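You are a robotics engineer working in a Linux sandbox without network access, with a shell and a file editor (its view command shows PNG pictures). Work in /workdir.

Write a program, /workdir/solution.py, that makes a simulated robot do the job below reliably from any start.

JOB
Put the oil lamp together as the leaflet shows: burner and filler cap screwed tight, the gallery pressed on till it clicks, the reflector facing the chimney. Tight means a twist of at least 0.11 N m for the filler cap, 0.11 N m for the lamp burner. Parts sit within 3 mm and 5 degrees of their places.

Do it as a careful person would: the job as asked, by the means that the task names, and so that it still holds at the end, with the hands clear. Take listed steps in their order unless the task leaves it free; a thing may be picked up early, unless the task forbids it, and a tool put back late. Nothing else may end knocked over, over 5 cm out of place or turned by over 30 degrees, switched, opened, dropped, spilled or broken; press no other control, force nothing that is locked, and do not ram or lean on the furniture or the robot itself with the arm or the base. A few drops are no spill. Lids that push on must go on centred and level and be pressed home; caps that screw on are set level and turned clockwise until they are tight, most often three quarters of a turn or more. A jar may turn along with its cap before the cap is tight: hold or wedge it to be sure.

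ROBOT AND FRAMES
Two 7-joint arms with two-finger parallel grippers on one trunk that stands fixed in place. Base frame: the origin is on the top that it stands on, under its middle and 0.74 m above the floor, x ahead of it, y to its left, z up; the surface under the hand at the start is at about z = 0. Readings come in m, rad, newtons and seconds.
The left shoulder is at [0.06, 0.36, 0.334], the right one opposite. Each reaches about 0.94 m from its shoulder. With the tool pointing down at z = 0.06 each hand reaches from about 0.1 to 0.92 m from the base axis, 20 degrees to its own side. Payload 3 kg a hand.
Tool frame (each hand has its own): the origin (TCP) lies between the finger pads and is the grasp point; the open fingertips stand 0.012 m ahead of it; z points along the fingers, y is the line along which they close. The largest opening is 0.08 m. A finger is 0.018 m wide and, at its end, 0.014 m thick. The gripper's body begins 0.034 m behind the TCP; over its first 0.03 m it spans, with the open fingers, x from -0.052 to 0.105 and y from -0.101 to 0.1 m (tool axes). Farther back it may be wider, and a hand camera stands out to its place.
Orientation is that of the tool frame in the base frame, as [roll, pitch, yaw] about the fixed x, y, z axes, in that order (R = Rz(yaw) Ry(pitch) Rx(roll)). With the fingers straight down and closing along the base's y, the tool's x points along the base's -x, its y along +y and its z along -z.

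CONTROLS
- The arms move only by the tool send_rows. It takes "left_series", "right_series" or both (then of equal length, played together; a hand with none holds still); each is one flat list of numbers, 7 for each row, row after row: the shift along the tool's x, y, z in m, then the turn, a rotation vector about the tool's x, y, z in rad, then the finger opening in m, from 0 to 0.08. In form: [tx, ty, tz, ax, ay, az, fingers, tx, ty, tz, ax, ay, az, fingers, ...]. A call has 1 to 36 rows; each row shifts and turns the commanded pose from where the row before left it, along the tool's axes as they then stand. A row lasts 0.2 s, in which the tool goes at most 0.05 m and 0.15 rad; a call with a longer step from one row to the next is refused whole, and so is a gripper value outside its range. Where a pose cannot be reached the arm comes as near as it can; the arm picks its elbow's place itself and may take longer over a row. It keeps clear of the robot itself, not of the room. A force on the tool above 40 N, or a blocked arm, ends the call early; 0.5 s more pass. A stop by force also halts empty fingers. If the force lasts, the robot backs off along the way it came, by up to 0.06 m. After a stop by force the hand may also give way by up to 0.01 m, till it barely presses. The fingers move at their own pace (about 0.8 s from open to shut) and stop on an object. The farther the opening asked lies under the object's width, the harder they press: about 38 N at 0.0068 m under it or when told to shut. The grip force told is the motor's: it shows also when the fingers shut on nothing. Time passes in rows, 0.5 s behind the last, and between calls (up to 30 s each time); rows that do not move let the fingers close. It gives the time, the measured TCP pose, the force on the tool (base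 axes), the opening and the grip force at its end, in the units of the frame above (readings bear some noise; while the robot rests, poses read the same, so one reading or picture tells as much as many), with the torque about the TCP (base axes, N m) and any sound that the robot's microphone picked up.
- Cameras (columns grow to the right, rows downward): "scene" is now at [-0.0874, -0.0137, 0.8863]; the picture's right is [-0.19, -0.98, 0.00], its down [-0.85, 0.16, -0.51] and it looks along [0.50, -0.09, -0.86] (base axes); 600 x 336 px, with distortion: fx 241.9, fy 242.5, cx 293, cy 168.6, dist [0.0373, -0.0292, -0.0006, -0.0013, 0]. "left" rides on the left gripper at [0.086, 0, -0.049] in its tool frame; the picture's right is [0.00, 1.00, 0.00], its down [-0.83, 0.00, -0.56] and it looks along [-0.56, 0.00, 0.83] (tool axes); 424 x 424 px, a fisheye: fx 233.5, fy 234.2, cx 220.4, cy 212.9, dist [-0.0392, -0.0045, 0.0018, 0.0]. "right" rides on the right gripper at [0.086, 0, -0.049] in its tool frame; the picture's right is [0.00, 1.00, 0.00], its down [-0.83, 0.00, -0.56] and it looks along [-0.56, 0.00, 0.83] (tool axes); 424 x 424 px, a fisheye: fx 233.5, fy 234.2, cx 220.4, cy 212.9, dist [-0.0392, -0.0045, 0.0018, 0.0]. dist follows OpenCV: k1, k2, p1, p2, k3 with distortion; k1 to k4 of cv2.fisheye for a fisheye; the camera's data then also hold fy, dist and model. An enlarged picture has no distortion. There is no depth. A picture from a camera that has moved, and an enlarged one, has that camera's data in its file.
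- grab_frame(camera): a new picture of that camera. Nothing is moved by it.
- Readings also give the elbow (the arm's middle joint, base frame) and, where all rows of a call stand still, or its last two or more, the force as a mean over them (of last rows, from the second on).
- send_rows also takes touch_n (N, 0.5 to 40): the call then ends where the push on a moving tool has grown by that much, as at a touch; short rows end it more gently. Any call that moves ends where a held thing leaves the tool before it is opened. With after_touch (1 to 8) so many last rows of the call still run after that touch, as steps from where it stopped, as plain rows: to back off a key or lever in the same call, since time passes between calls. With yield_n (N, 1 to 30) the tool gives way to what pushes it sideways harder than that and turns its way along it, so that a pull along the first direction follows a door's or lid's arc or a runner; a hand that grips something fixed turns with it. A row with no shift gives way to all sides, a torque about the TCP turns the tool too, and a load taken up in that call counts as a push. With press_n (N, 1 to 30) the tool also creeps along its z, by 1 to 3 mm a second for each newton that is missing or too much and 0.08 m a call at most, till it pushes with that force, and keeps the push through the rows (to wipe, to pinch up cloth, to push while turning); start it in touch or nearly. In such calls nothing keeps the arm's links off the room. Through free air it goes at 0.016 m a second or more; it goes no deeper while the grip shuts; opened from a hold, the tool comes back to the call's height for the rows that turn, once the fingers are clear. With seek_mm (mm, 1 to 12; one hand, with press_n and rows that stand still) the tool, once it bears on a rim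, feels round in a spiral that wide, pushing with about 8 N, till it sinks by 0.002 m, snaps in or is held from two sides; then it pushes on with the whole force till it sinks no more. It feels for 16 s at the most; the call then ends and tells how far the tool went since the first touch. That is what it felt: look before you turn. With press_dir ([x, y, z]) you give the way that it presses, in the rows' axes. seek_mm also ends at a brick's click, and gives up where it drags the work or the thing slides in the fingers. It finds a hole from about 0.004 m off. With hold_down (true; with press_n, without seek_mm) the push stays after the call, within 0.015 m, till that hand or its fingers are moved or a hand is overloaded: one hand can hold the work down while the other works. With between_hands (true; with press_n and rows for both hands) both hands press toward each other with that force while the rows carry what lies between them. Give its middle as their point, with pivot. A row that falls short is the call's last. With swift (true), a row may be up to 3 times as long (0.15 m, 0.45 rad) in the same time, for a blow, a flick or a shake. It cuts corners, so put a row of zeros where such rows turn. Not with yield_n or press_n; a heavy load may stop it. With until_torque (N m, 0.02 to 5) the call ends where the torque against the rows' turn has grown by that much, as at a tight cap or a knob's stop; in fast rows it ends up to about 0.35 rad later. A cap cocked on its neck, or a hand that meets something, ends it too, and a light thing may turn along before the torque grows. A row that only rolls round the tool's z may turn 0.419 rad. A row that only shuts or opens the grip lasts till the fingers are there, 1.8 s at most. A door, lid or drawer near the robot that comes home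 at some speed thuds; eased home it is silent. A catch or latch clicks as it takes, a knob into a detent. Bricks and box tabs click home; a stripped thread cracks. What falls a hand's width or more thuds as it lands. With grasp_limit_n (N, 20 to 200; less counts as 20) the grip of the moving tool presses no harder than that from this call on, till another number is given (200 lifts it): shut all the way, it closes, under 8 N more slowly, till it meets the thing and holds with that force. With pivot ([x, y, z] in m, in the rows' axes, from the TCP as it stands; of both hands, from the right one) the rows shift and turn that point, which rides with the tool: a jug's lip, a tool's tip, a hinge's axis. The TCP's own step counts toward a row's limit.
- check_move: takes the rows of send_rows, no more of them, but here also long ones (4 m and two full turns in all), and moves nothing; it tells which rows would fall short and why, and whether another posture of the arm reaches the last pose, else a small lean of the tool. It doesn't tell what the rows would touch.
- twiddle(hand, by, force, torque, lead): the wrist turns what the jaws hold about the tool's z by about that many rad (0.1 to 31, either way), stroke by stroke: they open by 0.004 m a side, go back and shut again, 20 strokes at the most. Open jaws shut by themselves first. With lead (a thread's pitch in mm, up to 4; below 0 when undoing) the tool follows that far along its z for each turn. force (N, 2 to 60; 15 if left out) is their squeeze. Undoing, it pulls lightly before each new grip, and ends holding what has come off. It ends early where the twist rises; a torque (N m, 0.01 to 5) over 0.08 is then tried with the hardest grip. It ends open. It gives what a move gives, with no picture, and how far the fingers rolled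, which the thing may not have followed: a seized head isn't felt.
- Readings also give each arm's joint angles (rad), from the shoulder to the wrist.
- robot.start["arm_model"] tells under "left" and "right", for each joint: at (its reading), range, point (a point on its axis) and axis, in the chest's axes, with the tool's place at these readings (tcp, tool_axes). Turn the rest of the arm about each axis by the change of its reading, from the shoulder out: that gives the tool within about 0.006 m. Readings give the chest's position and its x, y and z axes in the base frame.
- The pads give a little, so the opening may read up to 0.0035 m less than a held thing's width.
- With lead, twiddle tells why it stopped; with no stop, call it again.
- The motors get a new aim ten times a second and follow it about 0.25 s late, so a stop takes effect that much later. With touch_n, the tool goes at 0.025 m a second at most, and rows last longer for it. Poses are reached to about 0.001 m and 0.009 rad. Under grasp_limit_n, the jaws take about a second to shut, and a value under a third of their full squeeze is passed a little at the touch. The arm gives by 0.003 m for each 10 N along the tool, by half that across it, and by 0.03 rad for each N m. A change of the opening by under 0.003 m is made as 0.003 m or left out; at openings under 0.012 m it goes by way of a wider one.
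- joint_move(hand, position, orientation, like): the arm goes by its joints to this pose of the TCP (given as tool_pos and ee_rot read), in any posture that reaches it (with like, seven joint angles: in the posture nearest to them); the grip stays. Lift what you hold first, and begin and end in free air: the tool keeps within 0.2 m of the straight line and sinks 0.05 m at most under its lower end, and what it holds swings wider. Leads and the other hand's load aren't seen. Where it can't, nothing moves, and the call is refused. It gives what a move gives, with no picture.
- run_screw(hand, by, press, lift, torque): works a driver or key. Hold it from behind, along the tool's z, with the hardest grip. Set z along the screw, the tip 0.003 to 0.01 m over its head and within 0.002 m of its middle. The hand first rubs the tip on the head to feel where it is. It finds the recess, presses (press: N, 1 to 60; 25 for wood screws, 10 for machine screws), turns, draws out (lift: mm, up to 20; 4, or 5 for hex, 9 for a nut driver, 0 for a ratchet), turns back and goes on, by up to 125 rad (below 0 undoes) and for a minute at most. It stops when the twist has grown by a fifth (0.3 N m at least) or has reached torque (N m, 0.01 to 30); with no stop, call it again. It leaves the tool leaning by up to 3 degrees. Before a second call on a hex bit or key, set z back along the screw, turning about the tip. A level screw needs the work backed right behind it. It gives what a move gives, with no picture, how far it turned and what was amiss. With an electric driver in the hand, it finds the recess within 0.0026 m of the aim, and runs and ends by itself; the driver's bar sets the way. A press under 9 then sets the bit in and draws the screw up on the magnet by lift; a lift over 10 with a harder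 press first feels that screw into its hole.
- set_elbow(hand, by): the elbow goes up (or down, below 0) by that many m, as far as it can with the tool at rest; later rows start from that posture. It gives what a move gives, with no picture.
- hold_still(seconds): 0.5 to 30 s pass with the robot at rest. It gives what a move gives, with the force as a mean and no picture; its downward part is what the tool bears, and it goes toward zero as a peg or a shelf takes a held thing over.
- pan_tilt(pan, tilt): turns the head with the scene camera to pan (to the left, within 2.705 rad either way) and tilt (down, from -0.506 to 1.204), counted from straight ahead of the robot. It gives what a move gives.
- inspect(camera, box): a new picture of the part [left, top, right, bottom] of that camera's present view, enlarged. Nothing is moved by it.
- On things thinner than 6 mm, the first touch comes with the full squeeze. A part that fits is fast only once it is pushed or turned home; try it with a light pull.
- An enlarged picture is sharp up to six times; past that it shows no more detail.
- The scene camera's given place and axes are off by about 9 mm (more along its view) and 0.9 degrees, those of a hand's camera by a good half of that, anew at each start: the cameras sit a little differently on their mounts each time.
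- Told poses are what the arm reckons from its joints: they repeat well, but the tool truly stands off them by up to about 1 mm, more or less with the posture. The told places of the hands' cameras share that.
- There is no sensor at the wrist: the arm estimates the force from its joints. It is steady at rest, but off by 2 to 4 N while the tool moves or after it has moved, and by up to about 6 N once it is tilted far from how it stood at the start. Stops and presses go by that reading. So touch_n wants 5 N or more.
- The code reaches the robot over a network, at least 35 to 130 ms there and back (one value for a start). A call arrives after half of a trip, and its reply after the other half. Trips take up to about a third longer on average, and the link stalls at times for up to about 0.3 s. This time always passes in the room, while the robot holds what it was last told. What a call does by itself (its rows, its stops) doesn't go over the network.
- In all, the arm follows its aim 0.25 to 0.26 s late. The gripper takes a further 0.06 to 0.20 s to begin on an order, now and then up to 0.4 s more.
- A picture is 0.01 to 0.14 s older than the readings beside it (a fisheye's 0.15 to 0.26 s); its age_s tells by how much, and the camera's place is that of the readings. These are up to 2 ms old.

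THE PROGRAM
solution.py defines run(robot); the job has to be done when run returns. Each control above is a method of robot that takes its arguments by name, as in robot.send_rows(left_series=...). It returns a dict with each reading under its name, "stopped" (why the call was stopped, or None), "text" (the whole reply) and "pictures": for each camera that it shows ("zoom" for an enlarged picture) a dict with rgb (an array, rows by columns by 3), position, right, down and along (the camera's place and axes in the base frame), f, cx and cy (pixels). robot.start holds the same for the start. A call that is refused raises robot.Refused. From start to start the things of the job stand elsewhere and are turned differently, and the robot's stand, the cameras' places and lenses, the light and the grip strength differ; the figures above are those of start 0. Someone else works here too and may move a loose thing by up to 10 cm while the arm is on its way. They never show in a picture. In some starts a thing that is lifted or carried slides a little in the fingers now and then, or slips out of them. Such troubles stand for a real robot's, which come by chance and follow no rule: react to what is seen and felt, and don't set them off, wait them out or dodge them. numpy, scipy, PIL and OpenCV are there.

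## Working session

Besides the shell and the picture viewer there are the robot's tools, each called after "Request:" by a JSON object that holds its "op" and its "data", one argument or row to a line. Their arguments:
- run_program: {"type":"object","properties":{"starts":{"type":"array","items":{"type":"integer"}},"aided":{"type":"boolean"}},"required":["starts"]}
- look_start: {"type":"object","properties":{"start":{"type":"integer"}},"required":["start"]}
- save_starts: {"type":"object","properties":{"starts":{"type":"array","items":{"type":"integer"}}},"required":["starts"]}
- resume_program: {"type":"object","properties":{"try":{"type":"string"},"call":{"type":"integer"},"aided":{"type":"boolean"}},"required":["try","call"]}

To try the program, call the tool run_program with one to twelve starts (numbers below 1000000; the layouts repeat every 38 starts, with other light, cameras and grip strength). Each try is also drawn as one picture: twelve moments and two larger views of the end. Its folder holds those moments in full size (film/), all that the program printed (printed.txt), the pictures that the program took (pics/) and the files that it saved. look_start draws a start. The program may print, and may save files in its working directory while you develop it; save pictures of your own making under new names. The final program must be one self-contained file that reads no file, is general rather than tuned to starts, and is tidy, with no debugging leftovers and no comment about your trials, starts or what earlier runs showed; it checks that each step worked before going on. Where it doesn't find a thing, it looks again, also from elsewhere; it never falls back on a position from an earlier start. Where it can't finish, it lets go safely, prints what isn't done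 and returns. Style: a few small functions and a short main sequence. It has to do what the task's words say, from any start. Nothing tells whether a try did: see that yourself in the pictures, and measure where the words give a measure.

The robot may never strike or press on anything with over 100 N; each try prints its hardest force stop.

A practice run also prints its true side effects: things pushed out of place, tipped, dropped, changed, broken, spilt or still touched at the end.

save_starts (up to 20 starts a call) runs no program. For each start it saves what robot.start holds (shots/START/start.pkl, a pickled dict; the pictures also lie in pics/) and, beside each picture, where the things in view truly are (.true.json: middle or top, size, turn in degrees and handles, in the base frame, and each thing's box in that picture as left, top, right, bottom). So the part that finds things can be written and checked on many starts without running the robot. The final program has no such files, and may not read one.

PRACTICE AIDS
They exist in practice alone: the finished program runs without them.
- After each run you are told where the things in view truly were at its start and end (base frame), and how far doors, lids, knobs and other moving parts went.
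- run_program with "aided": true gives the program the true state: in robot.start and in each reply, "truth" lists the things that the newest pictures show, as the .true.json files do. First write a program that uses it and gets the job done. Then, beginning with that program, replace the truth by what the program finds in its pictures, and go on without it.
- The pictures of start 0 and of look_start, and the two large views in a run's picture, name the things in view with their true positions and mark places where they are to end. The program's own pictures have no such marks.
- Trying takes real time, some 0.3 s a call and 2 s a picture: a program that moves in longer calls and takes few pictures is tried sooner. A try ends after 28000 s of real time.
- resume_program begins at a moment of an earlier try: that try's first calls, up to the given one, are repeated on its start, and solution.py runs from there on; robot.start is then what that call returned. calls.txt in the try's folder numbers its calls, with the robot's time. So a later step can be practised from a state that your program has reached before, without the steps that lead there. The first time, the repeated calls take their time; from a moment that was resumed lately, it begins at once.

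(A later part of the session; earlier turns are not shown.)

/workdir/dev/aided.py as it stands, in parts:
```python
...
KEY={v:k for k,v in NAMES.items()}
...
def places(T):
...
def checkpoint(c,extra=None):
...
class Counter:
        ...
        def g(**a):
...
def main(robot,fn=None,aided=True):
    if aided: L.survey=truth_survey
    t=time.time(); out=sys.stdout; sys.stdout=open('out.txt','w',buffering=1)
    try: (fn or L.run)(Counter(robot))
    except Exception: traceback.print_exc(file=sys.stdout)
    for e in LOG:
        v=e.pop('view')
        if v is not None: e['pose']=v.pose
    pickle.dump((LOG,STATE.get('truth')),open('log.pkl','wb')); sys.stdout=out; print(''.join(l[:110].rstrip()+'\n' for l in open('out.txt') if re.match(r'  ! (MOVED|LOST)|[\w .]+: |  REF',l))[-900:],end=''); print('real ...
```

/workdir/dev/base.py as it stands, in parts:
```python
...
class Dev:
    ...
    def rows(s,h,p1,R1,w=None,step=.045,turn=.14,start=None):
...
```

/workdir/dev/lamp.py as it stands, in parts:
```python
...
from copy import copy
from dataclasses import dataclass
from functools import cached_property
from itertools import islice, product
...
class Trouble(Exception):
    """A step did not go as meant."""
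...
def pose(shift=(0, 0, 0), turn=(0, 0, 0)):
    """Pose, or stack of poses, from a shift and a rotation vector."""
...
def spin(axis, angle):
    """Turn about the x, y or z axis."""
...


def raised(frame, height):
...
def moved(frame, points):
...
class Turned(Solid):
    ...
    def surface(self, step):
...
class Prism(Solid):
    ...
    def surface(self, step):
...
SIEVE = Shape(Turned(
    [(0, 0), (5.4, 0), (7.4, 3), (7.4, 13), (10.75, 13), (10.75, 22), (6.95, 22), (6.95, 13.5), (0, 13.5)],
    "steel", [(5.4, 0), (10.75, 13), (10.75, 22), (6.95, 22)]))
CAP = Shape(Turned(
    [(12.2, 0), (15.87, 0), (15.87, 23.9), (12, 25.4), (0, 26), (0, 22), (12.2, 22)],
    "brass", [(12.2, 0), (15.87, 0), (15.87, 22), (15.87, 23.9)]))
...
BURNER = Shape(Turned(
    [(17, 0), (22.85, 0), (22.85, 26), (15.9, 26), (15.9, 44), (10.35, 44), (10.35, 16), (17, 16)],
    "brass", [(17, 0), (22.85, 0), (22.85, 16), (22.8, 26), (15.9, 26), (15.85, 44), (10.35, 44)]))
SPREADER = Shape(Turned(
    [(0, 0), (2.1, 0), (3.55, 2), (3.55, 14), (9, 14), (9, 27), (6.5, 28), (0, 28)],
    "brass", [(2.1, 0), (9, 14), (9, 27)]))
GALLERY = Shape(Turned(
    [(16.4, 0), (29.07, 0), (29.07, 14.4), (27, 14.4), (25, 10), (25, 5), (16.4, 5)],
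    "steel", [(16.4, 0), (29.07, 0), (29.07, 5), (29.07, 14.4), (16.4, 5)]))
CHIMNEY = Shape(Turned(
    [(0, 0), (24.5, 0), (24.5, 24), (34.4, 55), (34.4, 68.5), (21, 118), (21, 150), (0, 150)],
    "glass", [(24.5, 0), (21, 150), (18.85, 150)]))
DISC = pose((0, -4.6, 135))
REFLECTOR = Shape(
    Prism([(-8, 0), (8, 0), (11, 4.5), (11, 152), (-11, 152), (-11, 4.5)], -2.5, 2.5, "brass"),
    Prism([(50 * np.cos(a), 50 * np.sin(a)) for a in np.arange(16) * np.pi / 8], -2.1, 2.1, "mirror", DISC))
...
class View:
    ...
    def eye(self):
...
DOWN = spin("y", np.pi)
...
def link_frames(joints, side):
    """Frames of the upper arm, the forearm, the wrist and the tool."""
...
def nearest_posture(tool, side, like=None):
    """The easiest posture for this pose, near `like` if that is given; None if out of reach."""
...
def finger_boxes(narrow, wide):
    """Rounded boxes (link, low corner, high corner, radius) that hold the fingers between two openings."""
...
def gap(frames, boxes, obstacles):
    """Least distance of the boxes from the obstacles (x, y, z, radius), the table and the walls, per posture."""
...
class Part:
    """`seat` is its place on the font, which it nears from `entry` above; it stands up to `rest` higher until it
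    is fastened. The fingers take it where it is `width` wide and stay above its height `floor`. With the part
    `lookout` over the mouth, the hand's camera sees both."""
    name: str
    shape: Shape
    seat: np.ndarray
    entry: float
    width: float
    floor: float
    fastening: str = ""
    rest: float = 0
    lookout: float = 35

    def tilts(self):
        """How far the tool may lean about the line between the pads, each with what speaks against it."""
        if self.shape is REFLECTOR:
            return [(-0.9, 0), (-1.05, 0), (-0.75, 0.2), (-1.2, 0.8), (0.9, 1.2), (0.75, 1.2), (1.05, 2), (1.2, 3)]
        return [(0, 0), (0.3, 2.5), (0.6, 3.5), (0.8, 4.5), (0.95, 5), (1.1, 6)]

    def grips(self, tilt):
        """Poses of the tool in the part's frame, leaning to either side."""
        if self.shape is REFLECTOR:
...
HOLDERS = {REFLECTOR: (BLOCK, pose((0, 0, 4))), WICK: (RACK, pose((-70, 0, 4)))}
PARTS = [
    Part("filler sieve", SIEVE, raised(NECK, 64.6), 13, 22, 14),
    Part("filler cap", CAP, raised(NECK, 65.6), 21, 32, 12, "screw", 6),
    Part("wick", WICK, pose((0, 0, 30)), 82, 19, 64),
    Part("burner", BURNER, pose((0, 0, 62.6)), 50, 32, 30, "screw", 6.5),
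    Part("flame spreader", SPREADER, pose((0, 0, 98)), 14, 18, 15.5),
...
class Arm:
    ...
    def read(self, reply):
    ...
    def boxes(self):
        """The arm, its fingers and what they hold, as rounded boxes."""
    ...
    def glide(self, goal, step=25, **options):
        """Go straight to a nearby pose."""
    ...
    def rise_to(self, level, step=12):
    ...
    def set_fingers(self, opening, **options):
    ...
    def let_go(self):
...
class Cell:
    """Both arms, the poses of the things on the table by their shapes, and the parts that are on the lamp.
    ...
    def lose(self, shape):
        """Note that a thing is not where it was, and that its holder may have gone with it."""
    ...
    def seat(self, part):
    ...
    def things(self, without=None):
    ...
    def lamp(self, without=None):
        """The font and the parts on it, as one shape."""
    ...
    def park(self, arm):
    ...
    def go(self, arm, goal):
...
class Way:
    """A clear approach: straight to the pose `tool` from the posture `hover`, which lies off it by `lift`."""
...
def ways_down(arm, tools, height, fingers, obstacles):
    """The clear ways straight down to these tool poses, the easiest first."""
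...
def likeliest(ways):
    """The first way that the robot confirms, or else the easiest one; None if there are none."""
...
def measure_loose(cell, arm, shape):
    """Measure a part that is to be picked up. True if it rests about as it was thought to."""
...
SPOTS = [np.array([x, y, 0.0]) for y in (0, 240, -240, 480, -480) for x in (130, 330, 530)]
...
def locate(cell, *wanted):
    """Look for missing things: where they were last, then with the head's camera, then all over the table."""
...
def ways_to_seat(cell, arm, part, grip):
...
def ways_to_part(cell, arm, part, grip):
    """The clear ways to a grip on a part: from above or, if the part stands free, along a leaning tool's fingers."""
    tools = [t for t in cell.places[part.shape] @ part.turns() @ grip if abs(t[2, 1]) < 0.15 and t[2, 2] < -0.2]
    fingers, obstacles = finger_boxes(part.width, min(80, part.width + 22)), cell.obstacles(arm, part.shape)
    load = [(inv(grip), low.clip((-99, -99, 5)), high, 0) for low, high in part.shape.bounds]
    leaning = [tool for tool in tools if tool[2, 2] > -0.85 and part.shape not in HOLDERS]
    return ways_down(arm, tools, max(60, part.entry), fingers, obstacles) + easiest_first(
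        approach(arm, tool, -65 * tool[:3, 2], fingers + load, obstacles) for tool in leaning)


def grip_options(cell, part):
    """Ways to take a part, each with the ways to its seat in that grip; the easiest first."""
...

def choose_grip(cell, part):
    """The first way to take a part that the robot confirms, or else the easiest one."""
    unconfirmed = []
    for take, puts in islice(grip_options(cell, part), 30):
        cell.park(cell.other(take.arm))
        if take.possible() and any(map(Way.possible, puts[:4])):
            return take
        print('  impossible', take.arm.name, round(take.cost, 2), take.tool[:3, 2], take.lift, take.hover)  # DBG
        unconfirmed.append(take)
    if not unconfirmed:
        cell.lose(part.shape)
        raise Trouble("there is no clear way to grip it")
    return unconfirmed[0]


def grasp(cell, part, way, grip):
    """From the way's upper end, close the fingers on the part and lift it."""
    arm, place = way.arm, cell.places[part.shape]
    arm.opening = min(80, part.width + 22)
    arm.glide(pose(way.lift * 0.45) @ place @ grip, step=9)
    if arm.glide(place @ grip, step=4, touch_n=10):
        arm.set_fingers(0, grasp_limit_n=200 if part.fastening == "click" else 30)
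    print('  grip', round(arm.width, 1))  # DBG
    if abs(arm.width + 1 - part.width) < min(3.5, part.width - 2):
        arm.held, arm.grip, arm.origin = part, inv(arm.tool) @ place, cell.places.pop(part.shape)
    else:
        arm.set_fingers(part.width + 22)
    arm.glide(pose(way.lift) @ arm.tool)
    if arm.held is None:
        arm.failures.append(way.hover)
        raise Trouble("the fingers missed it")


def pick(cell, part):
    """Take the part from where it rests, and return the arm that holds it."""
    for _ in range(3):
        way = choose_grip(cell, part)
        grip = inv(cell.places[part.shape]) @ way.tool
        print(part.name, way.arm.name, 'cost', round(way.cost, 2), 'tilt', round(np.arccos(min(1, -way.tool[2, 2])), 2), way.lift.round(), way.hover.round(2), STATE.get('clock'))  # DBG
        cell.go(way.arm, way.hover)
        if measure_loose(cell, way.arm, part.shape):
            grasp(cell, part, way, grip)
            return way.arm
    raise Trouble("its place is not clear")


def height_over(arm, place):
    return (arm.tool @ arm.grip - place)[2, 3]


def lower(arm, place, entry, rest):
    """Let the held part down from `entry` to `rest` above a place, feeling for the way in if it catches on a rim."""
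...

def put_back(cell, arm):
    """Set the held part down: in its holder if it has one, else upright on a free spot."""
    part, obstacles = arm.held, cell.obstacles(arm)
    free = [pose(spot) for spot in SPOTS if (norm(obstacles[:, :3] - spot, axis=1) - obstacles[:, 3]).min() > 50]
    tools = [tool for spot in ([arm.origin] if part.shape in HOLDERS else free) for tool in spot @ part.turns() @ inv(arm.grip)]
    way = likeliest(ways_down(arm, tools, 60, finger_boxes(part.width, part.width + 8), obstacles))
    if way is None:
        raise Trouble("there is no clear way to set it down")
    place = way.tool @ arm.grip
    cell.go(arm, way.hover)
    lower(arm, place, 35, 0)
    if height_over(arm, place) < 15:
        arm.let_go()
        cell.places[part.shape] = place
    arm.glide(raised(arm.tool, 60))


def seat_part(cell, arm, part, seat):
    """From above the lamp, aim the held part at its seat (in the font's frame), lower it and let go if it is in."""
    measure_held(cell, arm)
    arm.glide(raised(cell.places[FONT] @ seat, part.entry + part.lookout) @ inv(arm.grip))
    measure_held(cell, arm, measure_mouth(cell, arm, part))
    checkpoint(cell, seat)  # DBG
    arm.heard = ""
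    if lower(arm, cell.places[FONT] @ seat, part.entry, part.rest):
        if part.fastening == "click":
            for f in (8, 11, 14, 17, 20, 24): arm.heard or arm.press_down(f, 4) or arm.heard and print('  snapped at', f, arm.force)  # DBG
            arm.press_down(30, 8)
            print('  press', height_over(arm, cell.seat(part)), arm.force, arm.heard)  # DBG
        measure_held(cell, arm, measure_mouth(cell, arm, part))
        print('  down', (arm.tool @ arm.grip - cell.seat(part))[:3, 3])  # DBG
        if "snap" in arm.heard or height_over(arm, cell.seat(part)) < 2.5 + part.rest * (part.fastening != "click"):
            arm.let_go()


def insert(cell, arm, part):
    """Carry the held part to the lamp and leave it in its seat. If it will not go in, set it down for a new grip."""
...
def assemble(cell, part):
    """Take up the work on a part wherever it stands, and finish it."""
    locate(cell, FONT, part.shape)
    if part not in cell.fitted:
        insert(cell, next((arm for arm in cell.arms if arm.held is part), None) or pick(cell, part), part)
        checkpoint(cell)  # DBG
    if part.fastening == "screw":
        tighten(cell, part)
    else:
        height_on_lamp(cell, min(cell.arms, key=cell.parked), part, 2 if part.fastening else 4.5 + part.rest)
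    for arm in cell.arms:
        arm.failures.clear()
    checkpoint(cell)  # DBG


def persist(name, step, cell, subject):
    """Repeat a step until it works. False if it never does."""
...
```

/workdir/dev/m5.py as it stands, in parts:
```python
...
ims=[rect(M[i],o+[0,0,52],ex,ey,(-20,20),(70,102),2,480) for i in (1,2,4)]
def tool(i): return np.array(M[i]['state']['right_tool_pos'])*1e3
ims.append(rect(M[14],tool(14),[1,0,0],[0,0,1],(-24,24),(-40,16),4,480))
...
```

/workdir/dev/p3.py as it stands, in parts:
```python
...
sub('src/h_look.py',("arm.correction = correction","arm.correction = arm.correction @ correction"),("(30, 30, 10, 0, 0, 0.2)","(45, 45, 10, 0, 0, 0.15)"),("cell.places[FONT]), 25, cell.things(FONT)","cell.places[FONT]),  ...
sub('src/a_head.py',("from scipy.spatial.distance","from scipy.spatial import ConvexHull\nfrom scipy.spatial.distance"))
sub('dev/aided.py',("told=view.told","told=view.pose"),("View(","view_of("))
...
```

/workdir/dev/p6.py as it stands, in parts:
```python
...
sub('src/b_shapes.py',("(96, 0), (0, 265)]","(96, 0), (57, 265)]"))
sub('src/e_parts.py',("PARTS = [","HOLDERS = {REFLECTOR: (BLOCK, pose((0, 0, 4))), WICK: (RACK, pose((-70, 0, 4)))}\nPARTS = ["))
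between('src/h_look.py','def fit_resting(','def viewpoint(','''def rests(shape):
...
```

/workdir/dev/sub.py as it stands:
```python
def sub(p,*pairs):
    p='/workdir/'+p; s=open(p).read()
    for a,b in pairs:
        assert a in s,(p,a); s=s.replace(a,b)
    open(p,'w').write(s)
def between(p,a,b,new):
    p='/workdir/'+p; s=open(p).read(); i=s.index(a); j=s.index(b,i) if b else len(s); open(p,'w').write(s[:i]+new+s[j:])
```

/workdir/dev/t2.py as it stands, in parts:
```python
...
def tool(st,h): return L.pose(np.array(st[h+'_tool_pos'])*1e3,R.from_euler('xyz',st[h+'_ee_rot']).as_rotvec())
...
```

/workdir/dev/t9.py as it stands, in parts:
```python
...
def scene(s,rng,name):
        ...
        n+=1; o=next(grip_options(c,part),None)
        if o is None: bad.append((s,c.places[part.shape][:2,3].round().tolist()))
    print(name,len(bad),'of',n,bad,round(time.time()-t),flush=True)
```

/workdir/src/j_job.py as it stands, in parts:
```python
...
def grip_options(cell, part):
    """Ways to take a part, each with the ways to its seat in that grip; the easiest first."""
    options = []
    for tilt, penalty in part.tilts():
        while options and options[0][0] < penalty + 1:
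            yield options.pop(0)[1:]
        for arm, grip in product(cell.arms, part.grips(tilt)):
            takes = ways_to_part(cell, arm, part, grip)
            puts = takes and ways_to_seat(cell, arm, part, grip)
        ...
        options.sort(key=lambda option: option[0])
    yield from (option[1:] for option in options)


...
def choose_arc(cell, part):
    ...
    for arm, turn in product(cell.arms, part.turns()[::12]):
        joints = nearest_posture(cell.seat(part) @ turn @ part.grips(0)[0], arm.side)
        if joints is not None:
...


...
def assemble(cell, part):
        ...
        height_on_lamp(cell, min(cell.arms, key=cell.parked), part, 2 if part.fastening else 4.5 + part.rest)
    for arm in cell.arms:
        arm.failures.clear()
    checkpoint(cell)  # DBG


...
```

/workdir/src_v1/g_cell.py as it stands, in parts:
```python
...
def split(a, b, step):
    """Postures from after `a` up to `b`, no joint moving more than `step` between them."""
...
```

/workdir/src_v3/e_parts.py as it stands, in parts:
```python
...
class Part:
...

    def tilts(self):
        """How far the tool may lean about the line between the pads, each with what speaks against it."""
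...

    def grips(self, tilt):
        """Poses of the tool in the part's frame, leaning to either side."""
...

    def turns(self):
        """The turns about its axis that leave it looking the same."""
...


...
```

```bash
cd /workdir/dev && cat > /tmp/e.py <<'E'
from sub import *
between('src/e_parts.py','    def tilts(self):','    def turns(self):','''    def grips(self):
        """Poses of the tool in the part's frame, each with what speaks against it; the plainest first.

        The tool may lean about the line between the pads, and take a thin part with its very tips."""
        if self.shape is REFLECTOR:
            leans = [(-0.9, 0), (-1.05, 0), (-0.75, 0.2), (-1.2, 0.8), (0.9, 1.2), (0.75, 1.2), (1.05, 2), (1.2, 3)]
            return [(penalty, DISC @ spin("z", flip) @ spin("y", lean) @ pose((0, 0, 41)) @ DOWN)
                    for lean, penalty in leans for flip in (0, np.pi)]
        found = [(1.2 * (lean > 0) + 4.2 * lean + (9 - depth) / 4,
                  raised(spin("y", sign * lean), self.floor + depth * np.cos(lean) + 9 * np.sin(lean))
                  @ pose((0, 0, 12 - depth)) @ DOWN)
                 for lean in (0, 0.3, 0.6, 0.8, 0.95, 1.1, 1.25, 1.4, 1.57) for sign in {1, -np.sign(lean) or 1}
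                 for depth in ((9, 5) if lean > 0.7 else (9,))]
        return sorted(found, key=lambda grip: grip[0])

''')
sub('src/j_job.py',
('''    for tilt, penalty in part.tilts():
''','''    for penalty, grip in part.grips():
'''),
('''        for arm, grip in product(cell.arms, part.grips(tilt)):
''','''        for arm in cell.arms:
'''),
('part.grips(0)[0]','part.grips()[0][1]'))
sub('dev/t9.py',('''        if o is None: bad''','''        if o: good.append(f"{np.arccos(-(inv(c.places[part.shape])@o[0].tool)[2,2]):.1f}/{o[0].cost:.0f}/{o[1][0].cost:.0f}")
        if o is None: bad'''),('bad=[];','bad=[];good=[];'),("bad,round(time","bad,*good,round(time"))
E
PYTHONPATH=.:$PYTHONPATH python3 /tmp/e.py; python3 build.py; (timeout 550 python3 t9.py "flame spreader,filler cap" & timeout 550 python3 t9.py "filler sieve,burner"; wait)
```

```text
unused [] undefined [] lines 1451 long [133, 720, 755, 798, 833, 1003, 1315]
filler sieve 14 of 36 [(3, [78.0, 202.0]), (4, [268.0, 67.0]), (5, [556.0, 114.0]), (10, [-18.0, 238.0]), (22, [547.0, 113.0]), (23, [138.0, 9.0]), (25, [388.0, 22.0]), (26, [166.0, 326.0]), (28, [234.0, 392.0]), (30, [230.0, 245.0]), (31, [635.0, 249.0]), (32, [402.0, 205.0]), (34, [114.0, 147.0]), (35, [357.0, 149.0])] 1.4/1/1 1.0/1/1 0.9/1/1 1.0/1/1 0.6/2/1 1.1/1/2 0.6/2/1 0.8/2/1 1.1/1/1 1.0/2/1 0.9/1/2 1.1/1/1 1.1/1/1 0.6/1/1 1.1/5/2 1.6/2/2 1.1/1/4 0.8/7/1 0.6/1/1 0.9/1/2 1.0/1/1 0.9/1/1 114
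flame spreader 9 of 36 [(9, [130.0, -4.0]), (10, [119.0, 25.0]), (11, [450.0, -4.0]), (12, [224.0, 32.0]), (15, [234.0, 422.0]), (19, [454.0, 84.0]), (25, [380.0, 43.0]), (33, [467.0, -28.0]), (37, [434.0, 253.0])] 1.2/1/1 0.6/2/1 1.4/2/1 1.2/1/1 1.2/1/1 0.6/4/1 1.4/4/1 0.6/1/1 0.6/1/1 1.2/2/1 1.2/3/1 1.2/1/1 1.2/1/1 1.4/1/1 1.4/1/1 1.4/2/2 0.6/1/1 1.2/2/1 1.2/2/1 1.1/1/2 1.1/1/1 1.2/2/1 0.8/1/1 1.4/1/1 1.2/1/1 1.4/2/1 0.6/1/1 125
burner 32 of 38 [(1, [393.0, 461.0]), (3, [18.0, 171.0]), (5, [209.0, 162.0]), (6, [236.0, 130.0]), (8, [230.0, 377.0]), (9, [326.0, 177.0]), (10, [368.0, 328.0]), (11, [430.0, 325.0]), (12, [145.0, 158.0]), (13, [333.0, 508.0]), (14, [267.0, 140.0]), (15, [269.0, 343.0]), (16, [505.0, 314.0]), (17, [431.0, 495.0]), (18, [231.0, 218.0]), (19, [78.0, 174.0]), (20, [346.0, -88.0]), (21, [256.0, 233.0]), (22, [126.0, 50.0]), (23, [527.0, 125.0]), (24, [263.0, 316.0]), (25, [372.0, 179.0]), (26, [283.0, 454.0]), (27, [539.0, 125.0]), (28, [212.0, 346.0]), (29, [384.0, 65.0]), (31, [586.0, 251.0]), (32, [147.0, 81.0]), (33, [216.0, 222.0]), (35, [438.0, 347.0]), (36, [172.0, 435.0]), (37, [183.0, 226.0])] 0.8/1/1 1.1/2/1 1.0/1/1 0.8/4/1 0.8/2/1 0.8/1/1 128
filler cap 17 of 38 [(2, [664.0, 166.0]), (4, [492.0, -61.0]), (6, [158.0, -18.0]), (7, [439.0, 204.0]), (9, [487.0, -238.0]), (10, [13.0, 103.0]), (12, [388.0, 38.0]), (16, [3.0, 136.0]), (18, [530.0, 203.0]), (20, [388.0, 137.0]), (21, [605.0, 376.0]), (22, [116.0, 80.0]), (24, [33.0, 100.0]), (26, [426.0, 50.0]), (28, [75.0, 88.0]), (32, [155.0, 174.0]), (34, [246.0, -107.0])] 0.8/2/0 1.0/1/1 1.0/1/1 1.0/1/1 0.8/2/0 0.8/2/1 1.2/1/0 1.1/2/3 1.0/1/1 1.1/1/2 1.4/1/1 0.8/2/1 1.1/6/1 0.8/2/1 1.0/1/2 1.0/1/1 1.6/1/1 1.1/2/2 1.0/1/1 1.2/4/2 0.8/2/0 125
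```

```bash
cd /workdir/dev && cat > t10.py <<'E'
from t9 import *
for name in ('filler cap','burner'):
    part={p.name:p for p in PARTS}[name]
    rng=np.random.default_rng(0)
    for s in range(8):
        c,part=scene(s,rng,name); T=c.places[part.shape]
        print(name,s,T[:2,3].round(),T[:3,2],[(round(float(np.arccos(-g[2,2])),2),sum(len(ways_to_part(c,a,part,g)) for a in c.arms),sum(len(ways_to_seat(c,a,part,g)) for a in c.arms)) for _,g in part.grips() if -g[2,2]<.5 and g[0,2]>0][::2],sum(len(ways_to_part(c,a,part,g)) for a in c.arms for _,g in part.grips()))
E
timeout 550 python3 t10.py
```

```text
filler cap 0 [ 400. -131.] [-0.26  0.97  0.  ] [(1.1, 2, 20), (1.1, 4, 21), (1.25, 4, 0), (1.4, 4, 0)] 60
filler cap 1 [373. 216.] [1. 0. 0.] [(1.1, 2, 25), (1.1, 6, 23), (1.25, 6, 0), (1.4, 6, 0)] 76
filler cap 2 [664. 166.] [ 0.97 -0.26  0.  ] [(1.1, 0, 14), (1.1, 0, 13), (1.25, 0, 0), (1.4, 0, 0)] 0
filler cap 3 [384. 233.] [-0.26 -0.97  0.  ] [(1.1, 2, 14), (1.1, 6, 13), (1.25, 6, 0), (1.4, 5, 0)] 70
filler cap 4 [492. -61.] [-0.71  0.71  0.  ] [(1.1, 0, 6), (1.1, 0, 6), (1.25, 0, 0), (1.4, 2, 0)] 12
filler cap 5 [440. 185.] [ 0.5  -0.87  0.  ] [(1.1, 2, 17), (1.1, 6, 16), (1.25, 6, 0), (1.4, 6, 0)] 82
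filler cap 6 [158. -18.] [1. 0. 0.] [(1.1, 0, 13), (1.1, 0, 14), (1.25, 0, 0), (1.4, 0, 0)] 0
filler cap 7 [439. 204.] [-1.  0.  0.] [(1.1, 0, 7), (1.1, 0, 8), (1.25, 0, 0), (1.4, 0, 0)] 0
burner 0 [367.  34.] [-0. -1.  0.] [(1.1, 6, 0), (1.1, 6, 0), (1.25, 6, 0), (1.4, 6, 0)] 112
burner 1 [393. 461.] [-0.24 -0.9  -0.36] [(1.1, 1, 0), (1.1, 5, 0), (1.25, 6, 0), (1.4, 6, 0)] 34
burner 2 [506. 190.] [0.97 0.26 0.  ] [(1.1, 1, 0), (1.1, 1, 0), (1.25, 1, 0), (1.4, 2, 0)] 26
burner 3 [ 18. 171.] [ 0.9   0.24 -0.36] [(1.1, 0, 0), (1.1, 0, 0), (1.25, 0, 0), (1.4, 0, 0)] 0
burner 4 [314. 156.] [1. 0. 0.] [(1.1, 4, 0), (1.1, 6, 0), (1.25, 6, 0), (1.4, 6, 0)] 88
burner 5 [209. 162.] [-0.47  0.81 -0.36] [(1.1, 0, 0), (1.1, 0, 0), (1.25, 0, 0), (1.4, 0, 0)] 0
burner 6 [236. 130.] [ 0.9  -0.24 -0.36] [(1.1, 0, 0), (1.1, 0, 0), (1.25, 0, 0), (1.4, 0, 0)] 0
burner 7 [271. 259.] [0. 1. 0.] [(1.1, 3, 0), (1.1, 3, 0), (1.25, 2, 0), (1.4, 1, 0)] 44
```

```bash
cd /workdir/dev && sed -i 's/g\[0,2\]>0\]\[::2\]/g[0,2]<0]/; s/range(8)/(0,1,4,7)/' t10.py && timeout 550 python3 t10.py
```

```text
filler cap 0 [ 400. -131.] [-0.26  0.97  0.  ] [(1.1, 0, 26), (1.25, 2, 17), (1.1, 2, 26), (1.4, 2, 16), (1.25, 4, 20), (1.57, 4, 10), (1.4, 4, 18), (1.57, 4, 12)] 60
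filler cap 1 [373. 216.] [1. 0. 0.] [(1.1, 0, 40), (1.25, 2, 21), (1.1, 0, 41), (1.4, 2, 18), (1.25, 6, 23), (1.57, 6, 8), (1.4, 6, 20), (1.57, 6, 8)] 76
filler cap 4 [537. -43.] [ 0.97 -0.26  0.  ] [(1.1, 0, 16), (1.25, 0, 0), (1.1, 0, 17), (1.4, 0, 0), (1.25, 0, 2), (1.57, 0, 0), (1.4, 0, 0), (1.57, 0, 0)] 0
filler cap 7 [481. 150.] [-0.71  0.71  0.  ] [(1.1, 0, 28), (1.25, 0, 10), (1.1, 0, 28), (1.4, 0, 4), (1.25, 0, 11), (1.57, 0, 1), (1.4, 0, 4), (1.57, 2, 2)] 34
burner 0 [367.  34.] [-0. -1.  0.] [(1.1, 6, 19), (1.25, 6, 16), (1.1, 6, 21), (1.4, 6, 0), (1.25, 6, 16), (1.57, 6, 0), (1.4, 6, 0), (1.57, 6, 0)] 112
burner 1 [393. 461.] [-0.24 -0.9  -0.36] [(1.1, 0, 54), (1.25, 0, 45), (1.1, 0, 58), (1.4, 0, 0), (1.25, 0, 43), (1.57, 1, 0), (1.4, 0, 0), (1.57, 5, 0)] 34
burner 4 [313. 226.] [0.97 0.26 0.  ] [(1.1, 0, 57), (1.25, 6, 53), (1.1, 0, 61), (1.4, 6, 0), (1.25, 5, 56), (1.57, 4, 0), (1.4, 6, 0), (1.57, 4, 0)] 88
burner 7 [227. 356.] [ 0.9   0.24 -0.36] [(1.1, 0, 60), (1.25, 0, 59), (1.1, 0, 64), (1.4, 0, 0), (1.25, 0, 58), (1.57, 1, 0), (1.4, 0, 0), (1.57, 3, 0)] 21
```

```bash
cd /workdir/dev && cat > /tmp/e.py <<'E'
from sub import *
sub('src/a_head.py',('from dataclasses import dataclass\n','from dataclasses import dataclass, replace\n'))
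sub('src/e_parts.py',
('''The fingers take it where it is `width` wide and stay above its height `floor`. With the part
    `lookout` over the mouth, the hand's camera sees both."""''','''The fingers, opened by `room` more, take it where it is `width` wide and stay above its height
    `floor`. With the part `lookout` over the mouth, the hand's camera sees both."""'''),
('''    lookout: float = 35
''','''    lookout: float = 35
    room: float = 22
'''),
('''                 for lean in (0, 0.3, 0.6, 0.8, 0.95, 1.1, 1.25, 1.4, 1.57) for sign in {1, -np.sign(lean) or 1}
                 for depth in ((9, 5) if lean > 0.7 else (9,))]
        return sorted(found, key=lambda grip: grip[0])
''','''                 for lean in (0, 0.3, 0.6, 0.8, 0.95, 1.1, 1.25, 1.4, 1.57, 1.8, 2.1)
                 for sign in ((-1, 1) if lean else (1,)) for depth in ((9, 5) if lean > 0.7 else (9,))]
        return sorted(found, key=lambda grip: grip[0])

    def spare_grips(self):
        """Grips that will do to get it out of a tight spot, each with the part as the fingers then feel it."""
        length = self.shape.surface[:, 2].max()
        yield from ((replace(self, room=10), grip) for _, grip in self.grips())
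        for side, back in product((-1, 1), (3, 9) if length < 60 else ()):
            end_to_end = pose((0, 0, length / 2)) @ spin("x", side * np.pi / 2) @ pose((0, 0, -back))
            yield replace(self, room=10, width=length), end_to_end
'''))
sub('src/j_job.py',
('''    fingers, obstacles = finger_boxes(part.width, min(80, part.width + 22)), cell''','''    fingers, obstacles = finger_boxes(part.width, min(80, part.width + part.room)), cell'''),
('''    arm.opening = min(80, part.width + 22)
''','''    arm.opening = min(80, part.width + part.room)
'''),
('''        arm.set_fingers(part.width + 22)
''','''        arm.set_fingers(part.width + part.room)
'''),
('''def choose_grip(cell, part):
    """The first way to take a part that the robot confirms, or else the easiest one."""''','''def choose_grip(cell, part):
    """The first way to take a part for its seat that the robot confirms, or else the easiest one, or else None."""'''),
('''    if not unconfirmed:
        cell.lose(part.shape)
        raise Trouble("there is no clear way to grip it")
    return unconfirmed[0]
''','''    return unconfirmed[0] if unconfirmed else None


def choose_spare_grip(cell, part):
    """A way to take a part just to move it, and the part as the fingers then feel it."""
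    felt = {way: variant for variant, grip in part.spare_grips() for arm in cell.arms
            for way in ways_to_part(cell, arm, variant, grip)}
    way = likeliest(sorted(felt, key=lambda way: way.cost + 2 * (felt[way].width != part.width)))
    if way is None:
        cell.lose(part.shape)
        raise Trouble("there is no clear way to grip it")
    return way, felt[way]
'''))
between('src/j_job.py','def pick(','def height_over','''def pick(cell, part):
    """Take the part from where it rests, by way of a free spot if need be, and return the arm that holds it."""
    for _ in range(5):
        way = choose_grip(cell, part)
        way, felt = (way, part) if way else choose_spare_grip(cell, part)
        grip = inv(cell.places[part.shape]) @ way.tool
        print(part.name, way.arm.name, 'cost', round(way.cost, 2), 'tilt', round(np.arccos(min(1, -way.tool[2, 2])), 2), round(np.arccos(min(1, -grip[2, 2])), 2), felt.room, felt.width, way.lift.round(), way.hover.round(2), STATE.get('clock'))  # DBG
        cell.go(way.arm, way.hover)
        if measure_loose(cell, way.arm, part.shape):
            grasp(cell, felt, way, grip)
            if felt is part:
                return way.arm
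            put_back(cell, way.arm, part)
    raise Trouble("it offers no grip that fits")


''')
between('src/j_job.py','def put_back','def seat_part','''def resting_places(cell, arm):
    """Where the held part may be set down: back in its holder, or on a free spot, upright or lying as it lay."""
    shape, obstacles, lay = arm.held.shape, cell.obstacles(arm), arm.origin[2, 2] < 0.9
    if shape in HOLDERS and not lay:
        return arm.origin @ arm.held.turns()
    free = [pose(spot) for spot in SPOTS if (norm(obstacles[:, :3] - spot, axis=1) - obstacles[:, 3]).min() > 40 + shape.radius]
    attitudes = [np.eye(4)] * (shape not in HOLDERS) + [pose(-moved(arm.origin, shape.middle)[0] * (1, 1, 0)) @ arm.origin] * lay
    return [spot @ turn @ attitude for spot in free for turn in arm.held.turns()[::2] for attitude in attitudes]


def offers_grip(cell, part, place):
    """Whether the part could be taken for its seat from that place."""
    imagined = copy(cell)
    imagined.places = {**cell.places, part.shape: place}
    return any(take.cost + puts[0].cost < 5 for take, puts in islice(grip_options(imagined, part), 1))


def put_back(cell, arm, part=None):
    """Set down what the arm holds; if the part is given, where it can be taken again for its seat."""
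    shape, width = arm.held.shape, arm.held.width
    tools = [place @ inv(arm.grip) for place in resting_places(cell, arm)]
    ways = ways_down(arm, tools, 60, finger_boxes(width, width + 8), cell.obstacles(arm))
    handy = (way for way in ways[:60:3] if part and offers_grip(cell, part, way.tool @ arm.grip))
    way = next(filter(Way.possible, handy), None) or likeliest(ways)
    if way is None:
        raise Trouble("there is no clear way to set it down")
    place = way.tool @ arm.grip
    print('  put', place[:3, 3], place[:3, 2], round(way.cost, 2))  # DBG
    cell.go(arm, way.hover)
    lower(arm, place, 35, 0)
    if height_over(arm, place) < 15:
        arm.let_go()
        cell.places[shape] = place
    arm.glide(raised(arm.tool, 60))


''')
sub('src/j_job.py',
('''    put_back(cell, arm)
    raise Trouble("it does not go in''','''    put_back(cell, arm, part)
    raise Trouble("it does not go in'''),
('''        insert(cell, next((arm for arm in cell.arms if arm.held is part), None) or pick(cell, part), part)
''','''        insert(cell, next((arm for arm in cell.arms if arm.held), None) or pick(cell, part), part)
'''))
E
PYTHONPATH=.:$PYTHONPATH python3 /tmp/e.py; python3 build.py
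cat > t11.py <<'E'
from t9 import *
import lamp
lamp.Way.possible=lambda s:True
for name in sys.argv[1].split(','):
    rng=np.random.default_rng(0); out=[]
    for s in eval(sys.argv[2]):
        c,part=scene(s,rng,name); t=time.time()
        if c is None: continue
        T=c.places[part.shape]
        if next(grip_options(c,part),None): out.append('.'); continue
        try: way,felt=choose_spare_grip(c,part)
        except Trouble:
            ob=c.obstacles(c.arms[0],part.shape); out.append(f"NONE{s}{T[:2,3].round().tolist()}t{np.arccos(T[2,2]):.1f}g{(cdist(moved(T,part.shape.surface[::3]),ob[:,:3])-ob[:,3]).min():.0f}"); continue
        a=way.arm; a.held,a.grip,a.origin=felt,inv(way.tool)@T,c.places.pop(part.shape)
        ways=ways_down(a,[p@inv(a.grip) for p in resting_places(c,a)],60,finger_boxes(felt.width,felt.width+8),c.obstacles(a))
        k=next((k for k,w in enumerate(ways[:60:3]) if offers_grip(c,part,w.tool@a.grip)),None)
        out.append(f"{'E' if felt.width!=part.width else 'A'}{k}/{len(ways)}{'u' if k is not None and (ways[3*k].tool@a.grip)[2,2]>.9 else ''}({time.time()-t:.0f}s)")
    print(name,*out,flush=True)
E
(timeout 570 python3 t11.py "flame spreader,filler cap" "range(0,38,2)" & timeout 570 python3 t11.py "filler sieve,burner" "range(0,38,2)"; wait)
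```

```text
unused [] undefined [] lines 1489 long [133, 729, 764, 807, 842, 1012, 1336, 1337]Traceback (most recent call last):
  File "/workdir/dev/t11.py", line 15, in <module>
    ways=ways_down(a,[p@inv(a.grip) for p in resting_places(c,a)],60,finger_boxes(felt.width,felt.width+8),c.obstacles(a))
                                             ~~~~~~~~~~~~~~^^^^^
  File "/workdir/dev/lamp.py", line 1366, in resting_places
    attitudes = [np.eye(4)] * (shape not in HOLDERS) + [pose(-moved(arm.origin, shape.middle)[0] * (1, 1, 0)) @ arm.origin] * lay
                                                       ~~~~~~~~~~~~~~~~~~~~~~~~~~~~~~~~~~~~~~~~~~~~~~~~~~~~~~~~~~~~~~~~~~~~~^~~~~
TypeError: can't multiply sequence by non-int of type 'numpy.bool'
Traceback (most recent call last):
  File "/workdir/dev/t11.py", line 15, in <module>
    ways=ways_down(a,[p@inv(a.grip) for p in resting_places(c,a)],60,finger_boxes(felt.width,felt.width+8),c.obstacles(a))
                                             ~~~~~~~~~~~~~~^^^^^
  File "/workdir/dev/lamp.py", line 1366, in resting_places
    attitudes = [np.eye(4)] * (shape not in HOLDERS) + [pose(-moved(arm.origin, shape.middle)[0] * (1, 1, 0)) @ arm.origin] * lay
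                                                       ~~~~~~~~~~~~~~~~~~~~~~~~~~~~~~~~~~~~~~~~~~~~~~~~~~~~~~~~~~~~~~~~~~~~~^~~~~
TypeError: can't multiply sequence by non-int of type 'numpy.bool'
```

```bash
cd /workdir/dev && cat > /tmp/e.py <<'E'
from sub import *
between('src/j_job.py','def resting_places','def offers_grip','''def resting_places(cell, arm):
    """Where the held part may be set down: back in its holder, or on a free spot, upright or lying as it lay."""
    shape, obstacles = arm.held.shape, cell.obstacles(arm)
    attitudes = [] if shape in HOLDERS else [np.eye(4)]
    if arm.origin[2, 2] < 0.9:
        attitudes.append(pose(moved(arm.origin, shape.middle)[0] * (-1, -1, 0)) @ arm.origin)
    if not attitudes:
        return arm.origin @ arm.held.turns()
    free = [spot for spot in SPOTS if (norm(obstacles[:, :3] - spot, axis=1) - obstacles[:, 3]).min() > 40 + shape.radius]
    return [pose(spot) @ turn @ attitude for spot in free for turn in arm.held.turns()[::2] for attitude in attitudes]


''')
E
PYTHONPATH=.:$PYTHONPATH python3 /tmp/e.py; python3 build.py
(timeout 570 python3 t11.py "flame spreader,filler cap" "range(0,38,2)" & timeout 570 python3 t11.py "filler sieve,burner" "range(0,38,2)"; wait)
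```

```text
unused [] undefined [] lines 1491 long [133, 729, 764, 807, 842, 1012]
filler sieve . . A0/65(7s) . . . NONE12[203.0, 341.0]t1.6g0 . . . . NONE22[512.0, 49.0]t1.2g0 NONE26[217.0, 262.0]t1.6g0 A0/63(6s) . . NONE34[49.0, 225.0]t1.2g0 .
flame spreader . . . . . E0/56(7s) . A0/44(8s) . E0/24(6s) . . E0/37(6s) E0/80(9s) . . . . A0/64(10s)
filler cap . NONE2[678.0, 168.0]t1.6g0 A0/53(7s) A0/79(10s) . . . ENone/39(107s) . A0/28(9s) . . . . A0/87(13s) . . . A0/61(11s)
```

```bash
cd /workdir/dev && cat > t12.py <<'E'
from t9 import *
import lamp
name=sys.argv[1]; rng=np.random.default_rng(0); want=eval(sys.argv[2])
for s in range(0,38,2):
    c,part=scene(s,rng,name)
    if c is None or s not in want: continue
    T=c.places[part.shape]; P=moved(T,part.shape.surface[::3])
    near=sorted((round(cdist(P,moved(p,sh.surface)).min()),aided.KEY[sh]) for sh,p in c.things(part.shape))[:2]
    t=time.time(); rows=[]
    for _,g in part.grips():
        n=sum(len(ways_to_part(c,a,part,g)) for a in c.arms)
        if n: rows.append(f"{np.arccos(-g[2,2])*np.sign(-g[0,2]):.2f}:{n}/{sum(len(ways_to_seat(c,a,part,g)) for a in c.arms)}")
    print(s,T[:2,3].round(),T[:3,2],near,*rows,round(time.time()-t),flush=True)
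E
(timeout 570 python3 t12.py "filler sieve" "(12,22,26,34)";  timeout 570 python3 t12.py "filler cap" "(14,)") & timeout 570 python3 t12.py burner "range(0,20,2)"; wait
```

```text
12 [203. 341.] [0.97 0.26 0.  ] [(24, 'lamp parts rack'), (45, 'round wick')] 1
22 [512.  49.] [-0.   -0.95  0.32] [(31, 'oil lamp font'), (43, 'lamp leaflet')] 1
26 [217. 262.] [0. 1. 0.] [(16, 'oil lamp font'), (101, 'flame spreader')] 1
34 [ 49. 225.] [0.47 0.82 0.32] [(123, 'lamp burner'), (195, 'post')] 1
14 [ 88. -75.] [-1.  0.  0.] [(32, 'post'), (134, 'oil lamp font')] 1
0 [367.  34.] [-0. -1.  0.] [(37, 'flame spreader'), (40, 'lamp parts rack')] -0.80:2/44 -0.95:6/16 -0.80:2/46 -1.10:6/0 1.10:6/19 -0.95:6/15 -1.25:6/0 1.25:6/16 -1.10:6/0 1.10:6/21 -1.40:6/0 1.40:6/0 -1.25:6/0 1.25:6/16 -1.57:6/0 1.57:6/0 -1.40:6/0 1.40:6/0 -1.80:6/0 1.80:6/0 -1.57:6/0 1.57:6/0 -1.80:6/0 1.80:6/0 2.10:6/0 -2.10:6/0 2.10:6/0 21
2 [506. 190.] [0.97 0.26 0.  ] [(74, 'lamp leaflet'), (80, 'lamp parts rack')] -0.95:1/47 -1.10:1/0 1.10:1/49 -0.95:1/48 -1.25:1/0 1.25:1/42 -1.10:1/0 1.10:1/51 -1.40:2/0 1.40:2/0 -1.25:1/0 1.25:1/42 -1.57:2/0 1.57:2/0 -1.40:2/0 1.40:2/0 -1.80:4/0 1.80:4/0 -1.57:2/0 1.57:2/0 -1.80:4/0 1.80:4/0 2.10:6/0 2.10:6/0 18
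4 [261. 193.] [ 0.9   0.24 -0.36] [(116, 'lamp parts rack'), (123, 'oil lamp font')] -1.10:2/0 -1.25:2/0 -1.10:6/0 -1.40:2/0 -1.25:6/0 -1.57:1/0 1.57:1/0 -1.40:6/0 -1.80:6/0 1.80:3/0 -1.57:6/0 1.57:6/0 -1.80:6/0 1.80:3/0 -2.10:5/0 2.10:6/0 -2.10:5/0 2.10:5/0 16
6 [258. 201.] [1. 0. 0.] [(81, 'flame spreader'), (120, 'oil lamp font')] -0.80:6/64 -0.95:6/41 -0.80:6/70 -1.10:6/0 1.10:6/57 -0.95:6/41 -1.25:6/0 1.25:5/39 -1.10:6/0 1.10:6/63 -1.40:6/0 1.40:5/0 -1.25:6/0 1.25:6/40 -1.57:5/0 1.57:4/0 -1.40:6/0 1.40:6/0 -1.80:6/0 1.80:5/0 -1.57:5/0 1.57:4/0 -1.80:6/0 1.80:6/0 2.10:4/0 2.10:4/0 23
8 [250. 270.] [-0.47  0.81 -0.36] [(43, 'lamp parts rack'), (76, 'oil lamp font')] 1.80:1/0 1.80:1/0 2.10:3/0 2.10:3/0 4
10 [315. 400.] [-0.81 -0.47 -0.36] [(83, 'lamp parts rack'), (326, 'lamp leaflet')] -1.25:1/0 -1.57:1/0 1.57:1/0 -1.40:1/0 -1.80:1/0 1.80:3/0 -1.57:1/0 1.57:2/0 -1.80:1/0 1.80:3/0 -2.10:3/0 2.10:1/0 -2.10:3/0 2.10:1/0 12
12 [115.  95.] [ 0.9  -0.24 -0.36] [(8, 'chimney gallery'), (50, 'flame spreader')] 1
14 [246. 119.] [-0.   -0.93 -0.36] [(64, 'oil lamp font'), (72, 'lamp parts rack')] -1.80:6/0 -1.80:6/0 -2.10:4/0 2.10:4/0 -2.10:4/0 2.10:5/0 7
16 [498. 215.] [0. 1. 0.] [(39, 'lamp leaflet'), (119, 'lamp parts rack')] -1.25:2/0 1.25:2/46 -1.10:1/0 1.10:1/55 -1.40:2/0 1.40:2/0 -1.25:2/0 1.25:2/45 -1.57:2/0 1.57:2/0 -1.40:2/0 1.40:2/0 -1.57:2/0 1.57:2/0 11
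18 [232. 253.] [-0.81  0.47 -0.36] [(77, 'flame spreader'), (120, 'lamp parts rack')] -1.80:1/0 -1.80:1/0 -2.10:5/0 -2.10:5/0 4
```

```bash
cd /workdir && cat > dev/stress.py <<'E'
"""practice only: let parts fall after the lift, to exercise the recovery"""
import sys; sys.path.insert(0,'/workdir/dev')
import aided; from aided import *
def body(robot):
    rng=np.random.default_rng(int(abs(robot.start['left_tool_pos'][1])*1e6+abs(robot.start['right_tool_pos'][0])*1e5))
    drop={p.name for p in PARTS if rng.random()<(.75 if p.shape in (SIEVE,CAP,BURNER,SPREADER) else .5)}; real=L.grasp
    def grasp(cell,part,way,grip):
        real(cell,part,way,grip); a=way.arm
        if part.name in drop:
            drop.remove(part.name); small=part.shape in (SIEVE,CAP,BURNER,SPREADER)
            a.glide(raised(a.tool,-15))
            if small:
                for _ in range(10):
                    g=a.tool@spin('y',rng.uniform(-.6,.6)); q=nearest_posture(g,a.side,a.joints)
                    if q is not None and abs(q-a.joints).max()<.9 and gap(link_frames(q[None],a.side),a.boxes(),cell.obstacles(a))[0]>4: a.glide(g); break
            T=a.tool@a.grip; a.lost[part.shape]=raised(T,-T[2,3]); a.let_go(); a.read(robot.hold_still(seconds=1.5)); raise Trouble('DROP')
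    L.grasp=grasp; cell=Cell(robot); done=[]
    for a in cell.arms: a.rise_to(400,step=40)
    for a in cell.arms: persist('cam',calibrate_on_font,cell,a)
    with suppress(Trouble): locate(cell,*[p.shape for p in PARTS])
    checkpoint(cell)
    for p in PARTS:
        if p.shape in (GALLERY,CHIMNEY) and PARTS[3] not in cell.fitted or p.shape is CHIMNEY and PARTS[5] not in cell.fitted: continue
        for k in range(6):
            try: assemble(cell,p); break
            except (Trouble,robot.Refused) as t:
                print(f'{p.name}: {t}')
                if 'nowhere' in str(t): break
        if p not in cell.fitted:
            print('FAILED: '+p.name)
            for a in cell.arms:
                if a.held:
                    with suppress(Trouble): put_back(cell,a)
                    a.held=None
    for a in cell.arms:
        with suppress(Trouble): cell.park(a)
def run(robot): aided.main(robot,body,aided=False)
E
cp dev/stress.py solution.py; sed -i "s/\[\\\\w .\]+: |  REF/(?!.*DROP)[\\\\w .]+: /; s/! (MOVED|LOST)/! LOST/; s/\[-900:\]/[-500:]/" dev/aided.py; tail -1 dev/aided.py; cd dev; timeout 500 python3 t7.py "(3,11,22,26,37,9)"
```

```text
    pickle.dump((LOG,STATE.get('truth')),open('log.pkl','wb')); sys.stdout=out; print(''.join(l[:110].rstrip()+'\n' for l in open('out.txt') if re.match(r'  ! LOST|(?!.*DROP)[\w .]+: ',l))[-500:],end=''); print('real',round(time.time()-t),'cpu',round(time.process_time()),'calls',STATE['n'])
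3 r0.3/0.9/1.6 l0.0/0.2/0.6 [l4.2] r0.6/0.2/0.6 r0.3/0.5/0.4 [r4.2] r0.0/1.3/1.0 l0.6/0.6/0.2 r1.1/0.6/0.3 16
11 l0.0/6.9/1.0 r0.6/0.4/1.8 [l4.2] l0.3/0.6/0.4 l0.0/0.1/0.3 [l4.2] l0.0/0.0/0.7 l0.0/0.5/0.9 l0.6/0.2/0.2 r1.1/1.2/0.9 32
22 r0.0/0.9/1.0 r0.8/1.7/0.3 [r4.2] r0.0/0.1/0.4 r0.0/0.2/0.3 [l4.0] l0.3/0.5/0.5 l0.0/1.3/0.9 l0.6/0.2/0.2 r1.1/3.2/0.6 16
26 r0.8/1.8/2.9 r0.0/0.2/1.0 [r1.5] r0.3/0.1/0.5 l0.6/0.9/0.6 [r4.2] r0.3/0.5/0.7 r0.0/1.3/0.9 l0.3/0.1/1.3 l0.9/1.6/0.5 33
37 l0.3/5.4/0.9 r0.0/0.2/0.6 [r4.2] r0.0/2.3/0.4 r0.0/0.9/0.3 [r4.2] r0.0/0.1/0.7 l0.0/0.5/1.1 l0.0/3.0/0.2 r1.1/0.6/0.5 19
9 r0.0/0.2/1.7 l0.0/1.2/0.6 [l4.2] l0.0/0.1/0.4 r0.0/0.0/0.5 [l4.2] r0.0/1.4/0.9 l0.0/0.7/0.9 l0.6/0.3/0.2 r1.1/0.8/1.3 12
```

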